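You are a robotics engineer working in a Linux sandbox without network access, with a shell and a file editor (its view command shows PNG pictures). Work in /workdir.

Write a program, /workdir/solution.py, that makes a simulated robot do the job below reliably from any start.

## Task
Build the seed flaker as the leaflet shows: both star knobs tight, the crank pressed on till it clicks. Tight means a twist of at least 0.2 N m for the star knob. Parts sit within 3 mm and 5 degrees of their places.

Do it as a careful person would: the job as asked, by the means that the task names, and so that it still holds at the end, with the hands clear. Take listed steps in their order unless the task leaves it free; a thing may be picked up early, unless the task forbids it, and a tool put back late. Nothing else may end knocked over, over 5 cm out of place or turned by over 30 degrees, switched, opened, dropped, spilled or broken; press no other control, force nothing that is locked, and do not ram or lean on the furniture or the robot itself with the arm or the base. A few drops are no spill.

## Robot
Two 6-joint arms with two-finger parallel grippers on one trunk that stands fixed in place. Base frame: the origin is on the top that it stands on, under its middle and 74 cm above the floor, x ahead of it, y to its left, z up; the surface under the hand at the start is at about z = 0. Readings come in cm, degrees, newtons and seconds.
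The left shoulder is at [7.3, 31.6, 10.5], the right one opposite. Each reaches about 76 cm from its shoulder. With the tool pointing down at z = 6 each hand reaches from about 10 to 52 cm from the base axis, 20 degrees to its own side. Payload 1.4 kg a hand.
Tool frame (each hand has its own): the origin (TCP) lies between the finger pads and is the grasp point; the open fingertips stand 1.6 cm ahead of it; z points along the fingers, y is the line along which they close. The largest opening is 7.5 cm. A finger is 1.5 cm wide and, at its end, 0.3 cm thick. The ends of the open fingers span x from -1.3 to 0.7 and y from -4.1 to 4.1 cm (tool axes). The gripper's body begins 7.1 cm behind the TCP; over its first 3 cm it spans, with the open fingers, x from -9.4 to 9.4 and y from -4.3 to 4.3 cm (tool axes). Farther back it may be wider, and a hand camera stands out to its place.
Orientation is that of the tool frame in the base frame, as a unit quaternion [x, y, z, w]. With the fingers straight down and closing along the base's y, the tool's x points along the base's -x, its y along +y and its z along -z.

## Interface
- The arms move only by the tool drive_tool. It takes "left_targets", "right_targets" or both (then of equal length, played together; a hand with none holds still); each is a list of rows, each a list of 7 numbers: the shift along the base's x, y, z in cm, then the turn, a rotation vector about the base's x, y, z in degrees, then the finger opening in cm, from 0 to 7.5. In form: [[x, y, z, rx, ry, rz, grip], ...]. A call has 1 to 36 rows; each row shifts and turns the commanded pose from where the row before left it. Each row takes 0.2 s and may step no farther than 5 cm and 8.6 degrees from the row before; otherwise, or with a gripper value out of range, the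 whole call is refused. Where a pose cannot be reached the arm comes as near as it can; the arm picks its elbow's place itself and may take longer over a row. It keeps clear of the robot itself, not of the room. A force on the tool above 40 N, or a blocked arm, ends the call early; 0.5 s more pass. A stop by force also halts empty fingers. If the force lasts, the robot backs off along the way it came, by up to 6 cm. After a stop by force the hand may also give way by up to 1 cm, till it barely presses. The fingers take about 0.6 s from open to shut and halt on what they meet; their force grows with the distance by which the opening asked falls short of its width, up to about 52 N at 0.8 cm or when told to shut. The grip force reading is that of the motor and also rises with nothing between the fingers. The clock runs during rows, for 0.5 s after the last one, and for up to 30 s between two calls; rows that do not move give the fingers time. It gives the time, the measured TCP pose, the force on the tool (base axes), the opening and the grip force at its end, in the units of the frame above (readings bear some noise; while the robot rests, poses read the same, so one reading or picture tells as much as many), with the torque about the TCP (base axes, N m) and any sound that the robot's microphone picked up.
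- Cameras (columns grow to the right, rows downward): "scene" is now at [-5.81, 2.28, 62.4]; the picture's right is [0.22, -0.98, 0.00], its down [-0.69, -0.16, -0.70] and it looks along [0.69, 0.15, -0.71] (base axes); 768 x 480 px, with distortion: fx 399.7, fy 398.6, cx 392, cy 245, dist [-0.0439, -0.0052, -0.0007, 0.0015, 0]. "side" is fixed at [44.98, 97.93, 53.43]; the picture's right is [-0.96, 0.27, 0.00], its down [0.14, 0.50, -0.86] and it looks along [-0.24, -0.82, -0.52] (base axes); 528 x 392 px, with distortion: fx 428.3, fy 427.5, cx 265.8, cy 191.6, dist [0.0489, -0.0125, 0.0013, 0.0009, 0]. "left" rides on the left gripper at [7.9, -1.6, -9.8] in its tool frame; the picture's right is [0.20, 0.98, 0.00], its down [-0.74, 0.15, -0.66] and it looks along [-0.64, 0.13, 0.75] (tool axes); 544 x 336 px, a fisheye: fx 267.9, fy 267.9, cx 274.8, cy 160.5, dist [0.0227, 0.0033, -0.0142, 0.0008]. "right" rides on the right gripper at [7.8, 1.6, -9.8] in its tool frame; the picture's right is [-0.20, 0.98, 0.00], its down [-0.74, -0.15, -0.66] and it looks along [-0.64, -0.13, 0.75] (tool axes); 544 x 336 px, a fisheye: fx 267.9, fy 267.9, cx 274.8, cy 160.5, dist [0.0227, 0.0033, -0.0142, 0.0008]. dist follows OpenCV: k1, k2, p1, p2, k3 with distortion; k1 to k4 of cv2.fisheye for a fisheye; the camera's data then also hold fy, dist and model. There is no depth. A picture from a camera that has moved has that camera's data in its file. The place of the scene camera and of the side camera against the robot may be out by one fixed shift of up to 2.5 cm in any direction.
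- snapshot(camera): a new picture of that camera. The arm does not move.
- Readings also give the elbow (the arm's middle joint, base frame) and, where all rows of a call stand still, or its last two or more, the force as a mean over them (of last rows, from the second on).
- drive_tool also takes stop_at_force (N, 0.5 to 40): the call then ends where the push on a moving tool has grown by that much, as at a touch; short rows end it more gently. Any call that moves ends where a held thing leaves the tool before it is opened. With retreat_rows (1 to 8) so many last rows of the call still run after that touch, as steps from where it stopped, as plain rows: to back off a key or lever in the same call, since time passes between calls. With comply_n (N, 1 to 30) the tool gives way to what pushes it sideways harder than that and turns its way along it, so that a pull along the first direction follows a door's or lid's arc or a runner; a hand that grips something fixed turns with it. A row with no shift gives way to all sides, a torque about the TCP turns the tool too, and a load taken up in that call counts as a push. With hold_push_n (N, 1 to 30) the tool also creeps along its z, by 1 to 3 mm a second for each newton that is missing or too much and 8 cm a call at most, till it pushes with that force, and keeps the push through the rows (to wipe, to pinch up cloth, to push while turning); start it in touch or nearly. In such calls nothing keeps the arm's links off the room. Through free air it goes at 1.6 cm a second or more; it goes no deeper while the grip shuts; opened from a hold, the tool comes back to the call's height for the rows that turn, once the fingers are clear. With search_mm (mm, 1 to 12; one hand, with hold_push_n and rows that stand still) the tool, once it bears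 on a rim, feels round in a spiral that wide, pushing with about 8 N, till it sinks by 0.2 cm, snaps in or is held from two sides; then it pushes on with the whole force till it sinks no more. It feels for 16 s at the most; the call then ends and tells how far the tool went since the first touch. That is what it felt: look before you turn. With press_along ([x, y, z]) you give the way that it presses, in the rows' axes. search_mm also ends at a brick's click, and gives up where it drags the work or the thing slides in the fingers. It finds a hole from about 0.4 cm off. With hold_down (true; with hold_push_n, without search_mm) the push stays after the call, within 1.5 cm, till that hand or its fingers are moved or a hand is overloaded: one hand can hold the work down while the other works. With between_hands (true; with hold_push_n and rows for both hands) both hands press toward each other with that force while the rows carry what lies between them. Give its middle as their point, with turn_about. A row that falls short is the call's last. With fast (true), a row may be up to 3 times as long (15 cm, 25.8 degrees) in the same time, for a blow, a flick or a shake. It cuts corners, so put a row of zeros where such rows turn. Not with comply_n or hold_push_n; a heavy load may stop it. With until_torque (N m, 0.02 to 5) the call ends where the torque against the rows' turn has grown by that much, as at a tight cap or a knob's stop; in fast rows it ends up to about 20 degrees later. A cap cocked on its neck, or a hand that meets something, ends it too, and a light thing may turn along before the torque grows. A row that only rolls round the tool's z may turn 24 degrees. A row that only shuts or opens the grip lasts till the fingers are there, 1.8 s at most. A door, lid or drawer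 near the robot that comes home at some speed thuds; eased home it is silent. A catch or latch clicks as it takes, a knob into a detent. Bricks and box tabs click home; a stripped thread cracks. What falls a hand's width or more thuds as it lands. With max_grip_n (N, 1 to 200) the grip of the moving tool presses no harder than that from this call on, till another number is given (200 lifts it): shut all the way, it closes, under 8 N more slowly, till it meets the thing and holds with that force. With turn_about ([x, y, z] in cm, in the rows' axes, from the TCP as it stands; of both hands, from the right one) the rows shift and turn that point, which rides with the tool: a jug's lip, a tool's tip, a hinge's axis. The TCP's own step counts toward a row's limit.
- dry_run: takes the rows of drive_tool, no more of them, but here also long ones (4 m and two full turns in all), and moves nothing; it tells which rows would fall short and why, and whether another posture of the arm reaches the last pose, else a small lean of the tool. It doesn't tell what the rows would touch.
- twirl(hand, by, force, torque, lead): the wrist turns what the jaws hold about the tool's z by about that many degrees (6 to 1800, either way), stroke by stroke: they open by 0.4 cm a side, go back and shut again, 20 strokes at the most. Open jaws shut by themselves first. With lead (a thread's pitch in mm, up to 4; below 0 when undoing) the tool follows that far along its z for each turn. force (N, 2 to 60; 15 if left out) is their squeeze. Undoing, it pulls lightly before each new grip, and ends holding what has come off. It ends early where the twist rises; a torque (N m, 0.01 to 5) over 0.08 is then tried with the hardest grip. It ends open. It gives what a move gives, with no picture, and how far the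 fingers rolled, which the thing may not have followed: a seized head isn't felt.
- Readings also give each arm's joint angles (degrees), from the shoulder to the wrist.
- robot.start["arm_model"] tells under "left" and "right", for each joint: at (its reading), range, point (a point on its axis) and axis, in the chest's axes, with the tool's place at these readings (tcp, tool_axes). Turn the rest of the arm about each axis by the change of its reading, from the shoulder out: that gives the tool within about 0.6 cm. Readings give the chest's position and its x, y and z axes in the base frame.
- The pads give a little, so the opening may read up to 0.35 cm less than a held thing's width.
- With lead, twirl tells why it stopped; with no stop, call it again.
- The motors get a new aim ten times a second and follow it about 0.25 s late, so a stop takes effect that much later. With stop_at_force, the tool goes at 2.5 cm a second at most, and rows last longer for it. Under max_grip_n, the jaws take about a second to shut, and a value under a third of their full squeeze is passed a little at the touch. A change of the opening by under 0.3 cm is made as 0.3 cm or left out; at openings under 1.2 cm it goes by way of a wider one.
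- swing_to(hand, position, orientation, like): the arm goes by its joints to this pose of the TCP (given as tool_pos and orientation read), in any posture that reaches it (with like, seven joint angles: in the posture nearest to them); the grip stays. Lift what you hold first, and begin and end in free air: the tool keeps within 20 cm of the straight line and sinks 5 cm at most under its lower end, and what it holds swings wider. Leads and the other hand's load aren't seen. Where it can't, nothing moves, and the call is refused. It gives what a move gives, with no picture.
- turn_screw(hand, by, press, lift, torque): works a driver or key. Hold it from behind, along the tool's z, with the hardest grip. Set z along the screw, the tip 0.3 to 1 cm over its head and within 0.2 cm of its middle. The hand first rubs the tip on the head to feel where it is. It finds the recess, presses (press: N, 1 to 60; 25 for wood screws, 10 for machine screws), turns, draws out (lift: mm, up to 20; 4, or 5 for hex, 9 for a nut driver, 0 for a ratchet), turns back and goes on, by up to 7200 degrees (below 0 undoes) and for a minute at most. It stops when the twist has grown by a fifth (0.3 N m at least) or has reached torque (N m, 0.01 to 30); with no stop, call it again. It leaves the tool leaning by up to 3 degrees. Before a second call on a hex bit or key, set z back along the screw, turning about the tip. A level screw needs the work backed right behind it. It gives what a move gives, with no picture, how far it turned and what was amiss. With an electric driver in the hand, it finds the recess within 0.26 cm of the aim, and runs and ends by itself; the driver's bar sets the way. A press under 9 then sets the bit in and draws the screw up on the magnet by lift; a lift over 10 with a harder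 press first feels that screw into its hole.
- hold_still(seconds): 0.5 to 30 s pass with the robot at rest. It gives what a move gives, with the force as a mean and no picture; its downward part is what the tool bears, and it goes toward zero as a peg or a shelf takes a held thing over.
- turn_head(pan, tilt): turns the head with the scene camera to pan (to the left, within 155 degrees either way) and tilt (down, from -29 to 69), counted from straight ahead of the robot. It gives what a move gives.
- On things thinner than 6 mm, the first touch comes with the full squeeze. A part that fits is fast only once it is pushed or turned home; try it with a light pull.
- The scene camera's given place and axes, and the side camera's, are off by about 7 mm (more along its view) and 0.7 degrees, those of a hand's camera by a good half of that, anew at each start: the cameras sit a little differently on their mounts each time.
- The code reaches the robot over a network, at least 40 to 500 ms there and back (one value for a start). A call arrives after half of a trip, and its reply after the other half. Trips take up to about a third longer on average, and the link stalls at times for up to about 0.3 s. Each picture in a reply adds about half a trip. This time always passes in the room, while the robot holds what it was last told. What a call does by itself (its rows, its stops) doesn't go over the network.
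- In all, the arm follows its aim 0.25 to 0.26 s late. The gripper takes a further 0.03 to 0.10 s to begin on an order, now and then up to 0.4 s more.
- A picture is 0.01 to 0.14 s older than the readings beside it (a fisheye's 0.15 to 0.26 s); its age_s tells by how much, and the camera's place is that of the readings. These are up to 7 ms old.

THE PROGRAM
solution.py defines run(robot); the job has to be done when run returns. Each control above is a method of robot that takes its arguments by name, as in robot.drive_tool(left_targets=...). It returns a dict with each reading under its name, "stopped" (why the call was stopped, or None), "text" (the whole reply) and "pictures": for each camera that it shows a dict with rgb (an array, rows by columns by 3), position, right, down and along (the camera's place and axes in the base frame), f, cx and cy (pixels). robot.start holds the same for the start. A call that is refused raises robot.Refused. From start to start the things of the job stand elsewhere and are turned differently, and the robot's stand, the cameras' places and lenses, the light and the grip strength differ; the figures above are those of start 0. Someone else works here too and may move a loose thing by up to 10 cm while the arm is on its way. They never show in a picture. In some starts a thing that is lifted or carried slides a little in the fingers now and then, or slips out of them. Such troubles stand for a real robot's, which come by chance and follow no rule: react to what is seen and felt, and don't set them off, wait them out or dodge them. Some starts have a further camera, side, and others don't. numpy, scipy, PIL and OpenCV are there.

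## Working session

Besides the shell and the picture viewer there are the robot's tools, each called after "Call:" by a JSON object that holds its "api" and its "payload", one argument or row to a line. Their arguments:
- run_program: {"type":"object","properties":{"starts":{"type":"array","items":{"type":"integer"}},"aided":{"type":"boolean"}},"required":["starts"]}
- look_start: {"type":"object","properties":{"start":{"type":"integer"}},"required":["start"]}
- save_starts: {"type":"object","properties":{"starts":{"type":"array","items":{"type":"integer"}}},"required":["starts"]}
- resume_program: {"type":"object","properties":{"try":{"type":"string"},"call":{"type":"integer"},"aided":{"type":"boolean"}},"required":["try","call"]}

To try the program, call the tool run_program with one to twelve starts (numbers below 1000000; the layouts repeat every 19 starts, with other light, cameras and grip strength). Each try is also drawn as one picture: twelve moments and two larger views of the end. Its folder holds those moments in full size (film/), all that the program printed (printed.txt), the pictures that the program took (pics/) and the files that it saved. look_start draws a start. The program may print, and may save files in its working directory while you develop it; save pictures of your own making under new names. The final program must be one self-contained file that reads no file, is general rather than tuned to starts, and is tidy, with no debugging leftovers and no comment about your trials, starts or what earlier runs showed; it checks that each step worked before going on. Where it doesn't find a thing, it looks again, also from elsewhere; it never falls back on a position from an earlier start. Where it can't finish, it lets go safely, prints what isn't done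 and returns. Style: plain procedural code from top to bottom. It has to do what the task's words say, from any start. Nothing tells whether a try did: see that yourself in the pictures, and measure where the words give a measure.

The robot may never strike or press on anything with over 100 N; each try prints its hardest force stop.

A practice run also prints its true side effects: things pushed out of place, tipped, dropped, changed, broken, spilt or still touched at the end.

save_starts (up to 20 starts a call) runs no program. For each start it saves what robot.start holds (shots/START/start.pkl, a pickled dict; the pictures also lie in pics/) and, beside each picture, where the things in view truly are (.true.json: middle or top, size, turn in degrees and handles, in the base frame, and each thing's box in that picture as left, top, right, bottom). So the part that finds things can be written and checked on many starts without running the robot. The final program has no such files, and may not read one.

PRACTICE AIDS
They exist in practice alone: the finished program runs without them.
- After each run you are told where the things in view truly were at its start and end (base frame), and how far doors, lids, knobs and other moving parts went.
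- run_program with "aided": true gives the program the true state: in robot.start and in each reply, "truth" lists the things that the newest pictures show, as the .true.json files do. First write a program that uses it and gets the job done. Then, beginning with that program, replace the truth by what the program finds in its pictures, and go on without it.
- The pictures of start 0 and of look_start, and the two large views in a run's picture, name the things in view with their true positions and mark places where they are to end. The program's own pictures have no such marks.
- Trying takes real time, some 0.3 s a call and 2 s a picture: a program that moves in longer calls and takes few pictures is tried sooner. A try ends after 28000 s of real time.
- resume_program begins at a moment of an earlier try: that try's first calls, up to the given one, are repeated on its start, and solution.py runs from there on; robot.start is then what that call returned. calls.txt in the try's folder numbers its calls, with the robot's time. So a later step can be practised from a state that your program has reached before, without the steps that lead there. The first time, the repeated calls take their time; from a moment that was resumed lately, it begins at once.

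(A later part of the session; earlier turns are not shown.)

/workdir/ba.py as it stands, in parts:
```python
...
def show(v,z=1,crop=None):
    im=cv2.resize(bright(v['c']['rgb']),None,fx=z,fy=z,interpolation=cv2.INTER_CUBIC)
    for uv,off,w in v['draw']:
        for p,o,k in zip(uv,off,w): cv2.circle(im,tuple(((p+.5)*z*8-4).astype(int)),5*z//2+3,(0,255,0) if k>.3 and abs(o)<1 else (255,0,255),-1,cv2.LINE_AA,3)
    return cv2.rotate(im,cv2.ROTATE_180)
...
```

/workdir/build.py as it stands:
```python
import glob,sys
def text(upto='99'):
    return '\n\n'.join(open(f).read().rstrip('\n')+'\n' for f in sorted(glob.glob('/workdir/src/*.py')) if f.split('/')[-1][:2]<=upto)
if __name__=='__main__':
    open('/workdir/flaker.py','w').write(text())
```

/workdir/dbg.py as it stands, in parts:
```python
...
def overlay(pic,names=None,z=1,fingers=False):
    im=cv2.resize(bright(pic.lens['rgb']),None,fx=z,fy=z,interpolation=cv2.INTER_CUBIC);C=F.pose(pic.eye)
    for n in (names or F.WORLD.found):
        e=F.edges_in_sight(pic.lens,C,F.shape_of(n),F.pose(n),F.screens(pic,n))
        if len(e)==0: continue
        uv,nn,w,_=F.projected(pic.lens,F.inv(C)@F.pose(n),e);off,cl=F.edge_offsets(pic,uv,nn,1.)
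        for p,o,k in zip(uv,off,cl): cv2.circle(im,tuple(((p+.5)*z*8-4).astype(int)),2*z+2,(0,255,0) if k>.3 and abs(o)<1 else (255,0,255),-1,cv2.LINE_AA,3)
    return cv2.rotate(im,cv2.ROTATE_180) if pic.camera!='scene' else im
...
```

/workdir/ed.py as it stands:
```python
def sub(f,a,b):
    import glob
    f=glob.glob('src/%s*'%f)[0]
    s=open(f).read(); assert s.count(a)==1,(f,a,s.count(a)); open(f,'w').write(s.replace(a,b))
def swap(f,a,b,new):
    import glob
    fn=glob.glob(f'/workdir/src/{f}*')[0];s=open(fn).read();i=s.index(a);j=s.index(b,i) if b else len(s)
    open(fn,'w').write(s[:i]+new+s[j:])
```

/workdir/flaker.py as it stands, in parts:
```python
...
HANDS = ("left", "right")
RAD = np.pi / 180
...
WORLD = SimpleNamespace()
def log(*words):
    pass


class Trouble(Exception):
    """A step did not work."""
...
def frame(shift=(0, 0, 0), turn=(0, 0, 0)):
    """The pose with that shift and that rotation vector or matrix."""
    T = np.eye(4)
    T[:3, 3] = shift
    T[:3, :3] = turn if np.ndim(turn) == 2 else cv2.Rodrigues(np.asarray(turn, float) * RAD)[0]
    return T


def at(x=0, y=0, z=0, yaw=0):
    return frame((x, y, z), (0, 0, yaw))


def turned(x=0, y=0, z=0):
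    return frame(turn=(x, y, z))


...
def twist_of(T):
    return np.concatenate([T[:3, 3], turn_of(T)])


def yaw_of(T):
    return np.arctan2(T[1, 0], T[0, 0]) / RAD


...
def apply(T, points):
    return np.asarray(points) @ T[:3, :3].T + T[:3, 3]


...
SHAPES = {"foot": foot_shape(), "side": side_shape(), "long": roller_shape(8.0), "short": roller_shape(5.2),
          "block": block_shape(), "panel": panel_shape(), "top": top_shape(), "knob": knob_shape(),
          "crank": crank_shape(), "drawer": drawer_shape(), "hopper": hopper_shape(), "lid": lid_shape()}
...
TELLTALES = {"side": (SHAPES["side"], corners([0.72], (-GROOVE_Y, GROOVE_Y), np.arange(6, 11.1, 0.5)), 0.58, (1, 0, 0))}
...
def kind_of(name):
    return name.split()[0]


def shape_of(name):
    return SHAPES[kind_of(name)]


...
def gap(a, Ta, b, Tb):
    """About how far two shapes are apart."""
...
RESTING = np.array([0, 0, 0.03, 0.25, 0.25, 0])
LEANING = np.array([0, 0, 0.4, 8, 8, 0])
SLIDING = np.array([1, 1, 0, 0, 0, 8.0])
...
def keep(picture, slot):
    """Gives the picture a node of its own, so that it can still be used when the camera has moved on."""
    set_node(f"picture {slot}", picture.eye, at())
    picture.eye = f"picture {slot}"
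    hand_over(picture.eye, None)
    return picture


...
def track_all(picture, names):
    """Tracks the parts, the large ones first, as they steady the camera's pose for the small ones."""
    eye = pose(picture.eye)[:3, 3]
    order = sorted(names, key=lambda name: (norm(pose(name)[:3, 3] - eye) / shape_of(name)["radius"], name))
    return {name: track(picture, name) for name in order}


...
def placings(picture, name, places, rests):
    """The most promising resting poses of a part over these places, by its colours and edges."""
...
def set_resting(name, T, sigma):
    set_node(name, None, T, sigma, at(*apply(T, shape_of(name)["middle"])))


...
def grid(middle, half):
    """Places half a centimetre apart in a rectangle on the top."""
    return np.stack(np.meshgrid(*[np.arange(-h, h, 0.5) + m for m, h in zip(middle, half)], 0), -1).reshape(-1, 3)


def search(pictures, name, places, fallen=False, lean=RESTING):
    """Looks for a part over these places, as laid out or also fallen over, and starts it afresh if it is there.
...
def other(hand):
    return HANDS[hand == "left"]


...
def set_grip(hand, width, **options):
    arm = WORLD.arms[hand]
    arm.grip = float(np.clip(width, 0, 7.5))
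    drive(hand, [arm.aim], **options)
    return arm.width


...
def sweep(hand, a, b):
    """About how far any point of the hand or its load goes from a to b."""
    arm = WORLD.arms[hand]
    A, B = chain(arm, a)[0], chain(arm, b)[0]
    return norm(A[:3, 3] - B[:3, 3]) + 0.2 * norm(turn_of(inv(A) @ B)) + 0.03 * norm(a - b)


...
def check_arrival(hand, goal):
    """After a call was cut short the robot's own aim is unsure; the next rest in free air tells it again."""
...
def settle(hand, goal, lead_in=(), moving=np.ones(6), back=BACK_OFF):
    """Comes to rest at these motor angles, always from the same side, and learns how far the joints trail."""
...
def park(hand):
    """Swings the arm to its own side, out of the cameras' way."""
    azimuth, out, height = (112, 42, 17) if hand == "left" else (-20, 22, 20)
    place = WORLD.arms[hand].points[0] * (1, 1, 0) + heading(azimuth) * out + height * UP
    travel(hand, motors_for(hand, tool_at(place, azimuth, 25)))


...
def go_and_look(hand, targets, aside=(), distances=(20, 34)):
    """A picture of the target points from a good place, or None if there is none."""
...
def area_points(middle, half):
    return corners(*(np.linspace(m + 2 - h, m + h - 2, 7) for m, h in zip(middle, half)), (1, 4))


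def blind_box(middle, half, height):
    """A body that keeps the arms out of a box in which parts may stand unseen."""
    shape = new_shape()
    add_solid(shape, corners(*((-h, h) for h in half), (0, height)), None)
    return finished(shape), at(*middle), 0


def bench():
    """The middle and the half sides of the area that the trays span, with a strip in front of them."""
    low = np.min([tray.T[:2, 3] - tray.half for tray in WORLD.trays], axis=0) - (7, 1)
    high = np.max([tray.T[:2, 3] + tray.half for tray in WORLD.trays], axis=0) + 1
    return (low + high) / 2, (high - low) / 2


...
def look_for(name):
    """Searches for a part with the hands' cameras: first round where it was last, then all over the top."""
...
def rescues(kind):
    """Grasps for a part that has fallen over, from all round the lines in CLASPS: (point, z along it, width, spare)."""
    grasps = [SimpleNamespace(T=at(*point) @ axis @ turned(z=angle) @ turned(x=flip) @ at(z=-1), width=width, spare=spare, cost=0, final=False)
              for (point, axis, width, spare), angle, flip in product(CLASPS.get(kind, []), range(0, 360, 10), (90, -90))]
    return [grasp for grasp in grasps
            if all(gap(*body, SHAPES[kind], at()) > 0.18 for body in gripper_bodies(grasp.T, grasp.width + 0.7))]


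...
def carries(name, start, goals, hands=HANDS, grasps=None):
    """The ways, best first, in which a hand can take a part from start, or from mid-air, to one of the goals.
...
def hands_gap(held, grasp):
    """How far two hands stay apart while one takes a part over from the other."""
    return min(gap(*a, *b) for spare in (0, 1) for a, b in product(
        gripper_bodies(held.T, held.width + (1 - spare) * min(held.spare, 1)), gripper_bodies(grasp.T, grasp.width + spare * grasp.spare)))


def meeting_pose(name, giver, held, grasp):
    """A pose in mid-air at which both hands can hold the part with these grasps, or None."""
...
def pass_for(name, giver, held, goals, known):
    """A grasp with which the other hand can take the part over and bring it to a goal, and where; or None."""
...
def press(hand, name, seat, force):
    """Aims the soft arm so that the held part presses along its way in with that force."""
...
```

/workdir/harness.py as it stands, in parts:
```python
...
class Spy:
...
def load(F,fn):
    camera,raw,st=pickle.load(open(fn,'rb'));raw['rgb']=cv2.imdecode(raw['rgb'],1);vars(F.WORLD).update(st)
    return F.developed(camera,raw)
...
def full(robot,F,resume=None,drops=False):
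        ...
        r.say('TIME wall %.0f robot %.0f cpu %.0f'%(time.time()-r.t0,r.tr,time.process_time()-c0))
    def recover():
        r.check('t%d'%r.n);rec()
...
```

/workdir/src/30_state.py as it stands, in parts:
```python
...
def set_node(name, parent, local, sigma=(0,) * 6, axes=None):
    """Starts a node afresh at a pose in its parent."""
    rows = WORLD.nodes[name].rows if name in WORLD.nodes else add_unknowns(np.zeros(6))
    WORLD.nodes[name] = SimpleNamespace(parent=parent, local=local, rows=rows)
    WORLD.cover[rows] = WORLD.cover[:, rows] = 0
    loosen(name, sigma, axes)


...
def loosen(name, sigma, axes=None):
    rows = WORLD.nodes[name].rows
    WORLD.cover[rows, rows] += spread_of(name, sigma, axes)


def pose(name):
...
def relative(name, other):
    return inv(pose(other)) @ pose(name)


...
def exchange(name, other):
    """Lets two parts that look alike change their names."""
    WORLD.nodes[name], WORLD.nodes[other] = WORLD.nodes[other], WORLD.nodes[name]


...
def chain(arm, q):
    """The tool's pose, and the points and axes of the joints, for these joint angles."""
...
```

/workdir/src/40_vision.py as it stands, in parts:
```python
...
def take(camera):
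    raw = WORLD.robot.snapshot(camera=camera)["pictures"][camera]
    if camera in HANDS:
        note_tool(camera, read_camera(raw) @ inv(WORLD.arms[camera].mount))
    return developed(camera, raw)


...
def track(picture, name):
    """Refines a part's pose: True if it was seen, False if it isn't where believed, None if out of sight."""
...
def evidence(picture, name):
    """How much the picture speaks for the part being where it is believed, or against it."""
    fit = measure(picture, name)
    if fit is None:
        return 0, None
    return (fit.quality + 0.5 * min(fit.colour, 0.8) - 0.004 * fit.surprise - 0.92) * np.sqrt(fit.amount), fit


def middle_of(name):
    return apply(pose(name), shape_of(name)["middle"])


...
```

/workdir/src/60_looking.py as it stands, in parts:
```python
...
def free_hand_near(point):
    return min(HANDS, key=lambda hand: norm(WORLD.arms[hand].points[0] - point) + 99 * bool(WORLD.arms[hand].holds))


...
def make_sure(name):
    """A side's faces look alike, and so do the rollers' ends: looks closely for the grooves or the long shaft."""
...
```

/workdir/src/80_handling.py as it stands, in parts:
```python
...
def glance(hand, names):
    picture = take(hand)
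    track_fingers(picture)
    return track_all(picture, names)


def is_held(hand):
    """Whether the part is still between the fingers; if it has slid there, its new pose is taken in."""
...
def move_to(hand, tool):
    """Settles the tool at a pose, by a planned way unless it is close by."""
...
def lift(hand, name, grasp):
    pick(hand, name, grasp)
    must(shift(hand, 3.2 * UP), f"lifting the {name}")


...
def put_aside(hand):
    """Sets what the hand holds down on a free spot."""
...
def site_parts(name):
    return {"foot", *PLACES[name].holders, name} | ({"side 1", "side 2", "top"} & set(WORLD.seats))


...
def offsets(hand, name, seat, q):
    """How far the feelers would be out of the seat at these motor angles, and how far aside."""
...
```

```bash
cd /workdir; cat > /tmp/e4.py <<'E'
from ed import sub,swap
# look-alikes
sub('60','''            seen = track(picture, part)
            if seen is False and part == name:
                WORLD.found.discard(name)
                raise Trouble(f"the {name} isn't where it was")
            for turn in (0, 180) if seen else ():''','''            for turn in (0, 180) if track(picture, part) else ():''')
sub('30','''    WORLD.nodes[name], WORLD.nodes[other] = WORLD.nodes[other], WORLD.nodes[name]
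''','''    WORLD.nodes[name], WORLD.nodes[other] = WORLD.nodes[other], WORLD.nodes[name]
    WORLD.found = {{name: other, other: name}.get(part, part) for part in WORLD.found}
''')
sub('40','''    return SLIDING * 0.7 + LEANING * 0.5 * (pose(name)[2, 2] < 0.998), at(*middle_of(name))''',
'''    tips = pose(name)[2, 2] < 0.998 or kind_of(name) in ("side", "panel")
    return SLIDING * 0.7 + LEANING * 0.5 * tips, at(*middle_of(name))''')
# drift
swap('50','def check_arrival','def settle(','''def check_arrival(hand, goal):
    """The robot's own aim drifts, and is unsure after a call was cut short; a rest in free air tells it again."""
    arm = WORLD.arms[hand]
    miss = sweep(hand, arm.q, goal)
    log("arrived %.1f" % miss)
    if miss > 4:
        raise Trouble(f"the {hand} arm has met something on its way")
    if miss > 1.6 or hand in WORLD.adrift:
        WORLD.adrift.discard(hand)
        there, meant = chain(arm, arm.q)[0], chain(arm, goal)[0]
        arm.aim = frame((arm.aim + there - meant)[:3, 3], (there @ inv(meant) @ arm.aim)[:3, :3])
        return False
    return True


''')
# in hand
swap('80','def is_held','def move_to(','''def is_held(hand):
    """Whether the part is still between the fingers; if it has slid or swung there, its new pose is taken in."""
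    arm, name = WORLD.arms[hand], WORLD.arms[hand].holds
    if abs(arm.width - arm.grasp.width) > max(0.6, 0.3 * arm.grasp.width) or arm.width < 0.05:
        return False
    picture, tries = take(hand), []
    before = relative(name, hand)
    for swing, shift in product(range(-90, 91, 15), (1, 2.5)):
        T = at(z=1) @ turned(y=swing) @ at(z=-1) @ before
        set_node(name, hand, T, IN_FINGERS * (shift, 1, shift, 1, 1, 1), pose(hand) @ at(z=1))
        merit, fit = evidence(picture, name)
        if fit is not None and fit.good:
            tries.append((merit - abs(swing) / 200 - 0.1 * shift, relative(picture.eye, hand) @ fit.T))
    T = max(tries, key=lambda option: option[0], default=(0, before))[1]
    set_node(name, hand, T, IN_FINGERS, pose(hand) @ at(z=1))
    track(picture, name)
    change = twist_of(inv(arm.grasp.T @ at(z=1)) @ relative(hand, name) @ at(z=1))
    log("in hand", name, change, len(tries))
    if norm(change / (0.7, 0.7, 0.7, 12, 12, 12)) > 1:
        arm.grasp = altered(arm.grasp, T=relative(hand, name), final=arm.grasp.final and kind_of(name) != "knob")
    return bool(tries) or arm.width > 0.25


''')
sub('40','''        return (0.5, 0.1, 0.5, 2, 7, 2), pose(parent) @ at(z=1)''','''        return IN_FINGERS, pose(parent) @ at(z=1)''')
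sub('30','''TRAILING = ''','''IN_FINGERS = np.array([0.5, 0.1, 0.5, 2, 7, 2])
TRAILING = ''')
sub('70','''def all_round(grasps, turns):
    return [SimpleNamespace(**{**vars(grasp), "T": at(yaw=turn) @ grasp.T}) for grasp, turn in product(grasps, turns)]''',
'''def altered(grasp, **changes):
    return SimpleNamespace(**{**vars(grasp), **changes})


def all_round(grasps, turns):
    return [altered(grasp, T=at(yaw=turn) @ grasp.T) for grasp, turn in product(grasps, turns)]''')
sub('80','''    seen = glance(hand, site_parts(name))
    if not seen[name] and not is_held(hand):
        raise Trouble(f"the {name} has slipped out")
''','''    seen, grasp = glance(hand, site_parts(name)), arm.grasp
    if not seen[name] and not (is_held(hand) and arm.grasp is grasp):
        raise Trouble(f"the {name} has slipped")
''')
sub('80','''    width = set_grip(hand, 0)
    log("at", name, error, width)
    if not grasp.width - 0.6 < width < grasp.width + 0.4:
        raise''','''    width = set_grip(hand, 0) if norm(error[:3]) < 1.1 else 0
    log("at", name, error, width)
    if not max(grasp.width - 0.6, 0.1) < width < grasp.width + 0.4:
        grasp.cost += 4
        raise''')
sub('80','''    if not is_held(giver):
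        raise Trouble(f"the {name} has slipped out")
''','''    held = arm.grasp
    if not is_held(giver) or arm.grasp is not held:
        raise Trouble(f"the {name} has slipped")
''')
sub('80','''    for twin in sorted(twins, key=lambda part: norm(middle_of(part) - middle_of("foot")) - 99 * pose(part)[2, 2]):
        WORLD.nodes[name], WORLD.nodes[twin] = WORLD.nodes[twin], WORLD.nodes[name]
        for hand, grasp in lifts(name, pose(name), goals, known):
            return lift(hand, name, grasp)
        WORLD.nodes[name], WORLD.nodes[twin] = WORLD.nodes[twin], WORLD.nodes[name]
''','''    for twin in sorted(twins, key=lambda part: norm(middle_of(part) - middle_of("foot")) - 99 * (pose(part)[2, 2] > 0.9)):
        if kind_of(name) in TELLTALES and id(WORLD.nodes[twin]) not in known:
            make_sure(twin)
            known[id(WORLD.nodes[twin])] = True
        exchange(name, twin)
        for hand, grasp in lifts(name, pose(name), goals, known):
            return lift(hand, name, grasp)
        exchange(name, twin)
''')
# hand-over room
swap('70','def pass_for','def seat_goals','''def pass_for(name, giver, held, goals, known, least=0.3):
    """A grasp with which the other hand can take the part over and bring it to a goal, and where; or None."""
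    if giver not in known:
        known[giver] = list({id(grasp): grasp for _, grasp, _ in carries(name, None, goals, [other(giver)])}.values())
    if (giver, id(held), least) not in known:
        ranked = sorted(((hands_gap(held, grasp), rank, grasp) for rank, grasp in enumerate(known[giver])),
                        key=lambda option: 0.02 * option[1] - min(option[0], 1))
        ways = ((grasp, meeting_pose(name, giver, held, grasp)) for room, _, grasp in ranked[:4] if room > least)
        known[giver, id(held), least] = next((way for way in ways if way[1] is not None), None)
    return known[giver, id(held), least]


def lifts(name, start, goals, known):
    """The hands and grasps to take a part from start so that it gets to a goal, if need be by way of the other hand."""
    for hand, grasp, _ in carries(name, start, goals):
        yield hand, grasp
    options = list(carries(name, start, [[start]], grasps=rescues(kind_of(name)))) if start[2, 2] < 0.9 else []
    for least, (hand, grasp, _) in product((0.8, 0.3), options):
        if pass_for(name, hand, grasp, goals, known, least):
            yield hand, grasp


''')
# escalation
sub('90','''def recover():
    """Draws the hands clear after a mishap, and finds out whether they still hold their parts."""''','''def recover(afresh):
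    """Draws the hands clear after a mishap, and finds out whether they still hold their parts; afresh sets these down."""''')
sub('90','''    for hand in HANDS:
        if WORLD.arms[hand].holds is None:
            park(hand)


def persist(step, *arguments, tries=6):''','''    for hand in HANDS:
        if afresh and WORLD.arms[hand].holds:
            put_aside(hand)
        if WORLD.arms[hand].holds is None:
            park(hand)


def persist(step, *arguments, tries=9):''')
sub('90','''                recover()''','''                recover(attempt % 3 == 2)''')
# crank
sub('87','''        clicked = any(press(hand, name, seat, force) for force in (0, 1, 2, 3, 5, 8, 11, 13, 15, 17, 19, 21, 23, 25))
        for force in (8, 2, 0, -2, 0):
            press(hand, name, seat, force)
''','''        for force in (0, 1, 2, 3, 5, 8, 11, 13, 15, 17, 19, 21, 23, 25):
            clicked = press(hand, name, seat, force)
            if clicked or offsets(hand, name, seat, WORLD.arms[hand].q)[0] < -0.8 - 0.09 * force:
                break
        for force in (min(force, 8), 2, 0, -2, 0):
            press(hand, name, seat, force)
        loosen("foot", SLIDING * 0.3)
        for camera in HANDS:
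            glance(camera, site_parts(name) - {name})
''')
E
python3 - <<'E'
exec(open('/tmp/e4.py').read())
E
sed -i 's/    def recover():/    def recover(afresh):/; s/r.check(.t%d.%r.n);rec()/r.check("t%d"%r.n);rec(afresh)/; s/r.check(.skip .+a\[0\]);rec()/r.check("skip "+a[0]);rec(False)/' harness.py; grep -n "rec(" harness.py; python3 build.py
```

```text
84:            r.say('TROUBLE SKIP',a[0],e);fails.clear();r.check("skip "+a[0]);rec(False)
91:        r.check("t%d"%r.n);rec(afresh)
```

```bash
cd /workdir; cat > /tmp/e5.py <<'E'
from ed import sub,swap
sub('80','''        if kind_of(name) in TELLTALES and id(WORLD.nodes[twin]) not in known:
            make_sure(twin)
            known[id(WORLD.nodes[twin])] = True
''','')
swap('70','    if (giver, id(held), least) not in known','def lifts(','''    key = giver, held.T.tobytes(), least
    if key not in known:
        ranked = sorted(((hands_gap(held, grasp), rank, grasp) for rank, grasp in enumerate(known[giver])),
                        key=lambda option: 0.02 * option[1] - min(option[0], 1))
        ways = ((grasp, meeting_pose(name, giver, held, grasp)) for room, _, grasp in ranked[:4] if room > least)
        known[key] = next((way for way in ways if way[1] is not None), None)
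    return known[key]


''')
sub('60','''    WORLD.unknown = {}
''','''    WORLD.unknown = {}
    for name in ("side 1", "side 2", "short roller"):
        make_sure(name)
''')
sub('20','''    rests = [turned(*turn) for turn in [(0, 0), *tumbles]]
    rests = [at(*-apply(R, middle)[:2], -apply(R, points)[:, 2].min()) @ R for R in rests]
''','''    slants = [turned(x=tilt) @ at(yaw=yaw) for tilt in range(18, 170, 24)
              for yaw in np.linspace(0, period, int(period * np.sin(tilt * RAD) / 30) + 1, endpoint=False)]
    rests, slants = ([at(*-apply(R, middle)[:2], -apply(R, points)[:, 2].min()) @ R for R in turns]
                     for turns in ([turned(*turn) for turn in [(0, 0), *tumbles]], slants))
''')
sub('20','''                 period=period)''','''                 slants=slants, period=period)''')
sub('40','''        if len(best) < 4 + 4 * len(rests) and''','''        if len(best) < min(4 + 4 * len(rests), 40) and''')
swap('40','def search(','    for part in WORLD.found:','''def search(pictures, name, places, rests=None, lean=RESTING):
    """Looks for a part over these places, as laid out or resting in these ways, and starts it afresh if it is there.

    lean tells how far it may be from resting just so.
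    """
    WORLD.found.discard(name)
    rests = rests or shape_of(name)["laid_out"]
''')
sub('40','''len(tried) > 4 + 2 * len(rests) or''','''len(tried) > min(4 + 2 * len(rests), 20) or''')
swap('60','def look_for(','def make_sure(','''def look_for(name):
    """Searches for a part with the hands' cameras: first round where it was last, then all over the top."""
    shape, (middle, half) = shape_of(name), bench()
    areas = [(middle_of(name)[:2], (13, 13))] if name in WORLD.nodes else []
    areas += [(middle + half * (0, share), half * (1, 0.4)) for share in (-0.66, 0.66, 0)]
    riders = set(WORLD.seats) - {name} if name == "foot" else set()
    before = pose(name) if name in WORLD.nodes else at()
    lying = shape["laid_out"] + shape["rests"][1:]
    ways = [(lying, RESTING), (lying, LEANING), (shape["slants"], LEANING)]

    def look(targets, distances):
        aside = [pose(picture.eye)[:3, 3] for picture in pictures]
        picture = go_and_look(free_hand_near(targets.mean(0)), [targets], aside, distances)
        if picture is not None:
            track_all(picture, WORLD.found - riders - {name})
            pictures.append(keep(picture, len(pictures)))

    def merit_of(places, way):
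        WORLD.found -= riders
        merit = search(pictures, name, places, *way)
        WORLD.found |= riders
        log("look for", name, places.mean(0), len(way[0]), merit, merit and twist_of(pose(name)))
        return merit

    def proves_true():
        """Looks twice more from close by, and takes the way of resting that suits all pictures best."""
        for _ in range(2):
            look(apply(pose(name), shape["points"][::3]), 2 * shape["radius"] + np.array([13, 21]))
        places = grid(middle_of(name)[:2], (2.5, 2.5))
        best = max(ways, key=lambda way: merit_of(places, way) * (1.5 if way[1] is RESTING else 1))
        return merit_of(places, best)

    for middle, half in areas:
        pictures = []
        for tries in ([], ways[:1], ways):
            WORLD.unknown["search"] = blind_box(middle, half, shape["points"][:, 2].max() + 3)
            look(area_points(middle, half), (22, 40))
            del WORLD.unknown["search"]
            if any(merit_of(grid(middle, half), way) and proves_true() for way in tries):
                if name == "foot" and abs(yaw_of(inv(before) @ pose(name))) > 90:
                    set_resting(name, pose(name) @ turned(z=180), RESTING + SLIDING * 0.2)
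                if kind_of(name) in TELLTALES:
                    make_sure(name)
                return
    raise Trouble(f"the {name} is nowhere to be seen")


''')
E
python3 - <<'E'
exec(open('/tmp/e5.py').read())
E
python3 build.py; cat > t15.py <<'E'
import sys,glob,pickle,harness,flaker as F,time
from flaker import *
cv2.setNumThreads(1)
print({k:len(s['slants']) for k,s in SHAPES.items()})
for run,name,ns,mid in (('038_start15','side 1',(68,70,76),(37.7,53.3)),('038_start10','panel 2',(307,309,311),(45.5,44.9))):
    ps=[harness.load(F,f'runs/{run}/st/{n:04d}.pkl') for n in ns]
    # state after the last: load next picture's state
    nxt=sorted(f for f in glob.glob(f'runs/{run}/st/*.pkl') if int(f[-8:-4])>ns[-1])[0]
    st=pickle.load(open(nxt,'rb'))[2];vars(WORLD).update(st)
    for i,p in enumerate(ps): p.eye=f'picture {[0,1,4][i] if "15" in run else i}'
    s=shape_of(name);lying=s['laid_out']+s['rests'][1:]
    for way in ((lying,RESTING),(lying,LEANING),(s['slants'],LEANING)):
        t=time.time();m=search(ps,name,grid(mid,(13,13)),*way);print(run,len(way[0]),m,'%.0fs'%(time.time()-t),m and (middle_of(name),np.arccos(pose(name)[2,2])/RAD))
E
python3 t15.py
```

```text
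{'foot': 33, 'side': 61, 'long': 61, 'short': 33, 'block': 33, 'panel': 33, 'top': 33, 'knob': 7, 'crank': 61, 'drawer': 61, 'hopper': 7, 'lid': 7}
038_start15 5 False 9s False
038_start15 5 False 9s False
038_start15 61 0.592956563913919 89s (array([43.29, 55.02,  4.48]), np.float64(85.92760191364425))
038_start10 2 False 2s False
038_start10 2 False 2s False
038_start10 33 0.6925610787386891 18s (array([48.84, 50.89,  1.03]), np.float64(118.50047268090321))
```

```bash
cd /workdir; cat > t16.py <<'E'
import sys,glob,pickle,harness,flaker as F,time,dbg
from flaker import *
cv2.setNumThreads(1)
run,name,ns,mid=('038_start15','side 1',(68,70,76),(37.7,53.3))
ps=[harness.load(F,f'runs/{run}/st/{n:04d}.pkl') for n in ns]
nxt=sorted(f for f in glob.glob(f'runs/{run}/st/*.pkl') if int(f[-8:-4])>ns[-1])[0]
st=pickle.load(open(nxt,'rb'))[2];vars(WORLD).update(st)
for i,p in enumerate(ps): p.eye=f'picture {[0,1,4][i]}'
WORLD.found.discard(name)
for k in ('panel 1','panel 2','side 2','top'): print(k,middle_of(k),k in WORLD.found)
s=shape_of(name);ims=[]
for p in ps:
    rows=[]
    for T in placings(p,name,grid((40,56),(4,4)),s['slants']):
        set_resting(name,T,LEANING+SLIDING*.5);m,f=evidence(p,name)
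        if f: rows.append((m,f.quality,f.colour,f.surprise,pose(p.eye)@f.T))
    rows.sort(key=lambda r:-r[0])
    for r in rows[:4]:
        T=r[4];set_resting(name,T,LEANING+SLIDING*.3)
        print(np.array(r[:4]),apply(T,s['middle']),T[2,:3],[round(evidence(q,name)[0],2) for q in ps],min(gap(s,T,shape_of(k),pose(k)) for k in WORLD.found))
    set_resting(name,rows[0][4],LEANING);WORLD.found.add(name);ims.append(cv2.resize(dbg.overlay(p,None,3),(816,504)));WORLD.found.discard(name)
cv2.imwrite('v/show.jpg',np.vstack(ims))
E
python3 t16.py
```

```text
panel 1 [38.6  65.23  3.4 ] True
panel 2 [42.63 60.29  3.43] True
side 2 [39.44 44.04  6.96] True
top [25.5  59.65  1.92] True
[ 2.28  0.9   0.98 12.81] [39.64 57.33  5.02] [ 0.74 -0.01  0.67] [np.float64(2.66), np.float64(0.86), np.float64(2.59)] -0.5691886862831337
[ 2.25  0.89  0.98 12.79] [39.4  57.19  5.24] [ 0.74 -0.01  0.68] [np.float64(2.65), np.float64(0.84), np.float64(2.59)] -0.6498815297630234
[ 2.03  0.89  0.98 20.35] [39.39 57.18  5.25] [ 0.74 -0.01  0.68] [np.float64(2.67), np.float64(0.83), np.float64(2.57)] -0.6362791970458725
[ 1.98  0.89  0.98 20.23] [39.59 57.29  5.05] [ 0.74 -0.01  0.67] [np.float64(2.66), np.float64(0.87), np.float64(2.6)] -0.6166023445293243
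[1.95 0.91 0.98 6.67] [42.13 57.    4.55] [ 0.73 -0.2   0.66] [np.float64(0.15), np.float64(1.14), np.float64(-1.03)] -0.690885308734116
[1.94 0.91 0.87 6.87] [39.38 57.59  3.86] [ 0.72 -0.3   0.62] [np.float64(2.14), np.float64(2.1), np.float64(2.02)] -0.50388747404293
[1.92 0.84 0.98 1.46] [38.64 57.47  5.92] [-0.72  0.08  0.69] [np.float64(0.87), np.float64(1.77), np.float64(-0.02)] -0.6601069465872234
[1.82 0.87 0.97 7.61] [41.65 58.    5.41] [-0.72  0.03  0.69] [np.float64(0.35), np.float64(1.97), np.float64(-0.56)] -0.658095999719208
[ 2.27  0.88  0.98 11.45] [39.49 57.23  5.18] [0.74 0.   0.67] [np.float64(2.68), np.float64(0.86), np.float64(2.59)] -0.6363248822157013
[ 2.17  0.87  0.98 12.37] [39.55 57.32  5.08] [0.75 0.01 0.67] [np.float64(2.65), np.float64(0.84), np.float64(2.6)] -0.6709786494045742
[ 2.15  0.87  0.98 13.32] [39.54 57.31  5.1 ] [0.75 0.01 0.67] [np.float64(2.66), np.float64(0.86), np.float64(2.6)] -0.6864204179198026
[ 1.96  0.87  0.98 17.88] [39.58 57.36  5.04] [0.75 0.01 0.66] [np.float64(2.65), np.float64(0.81), np.float64(2.59)] -0.635428217375005
```

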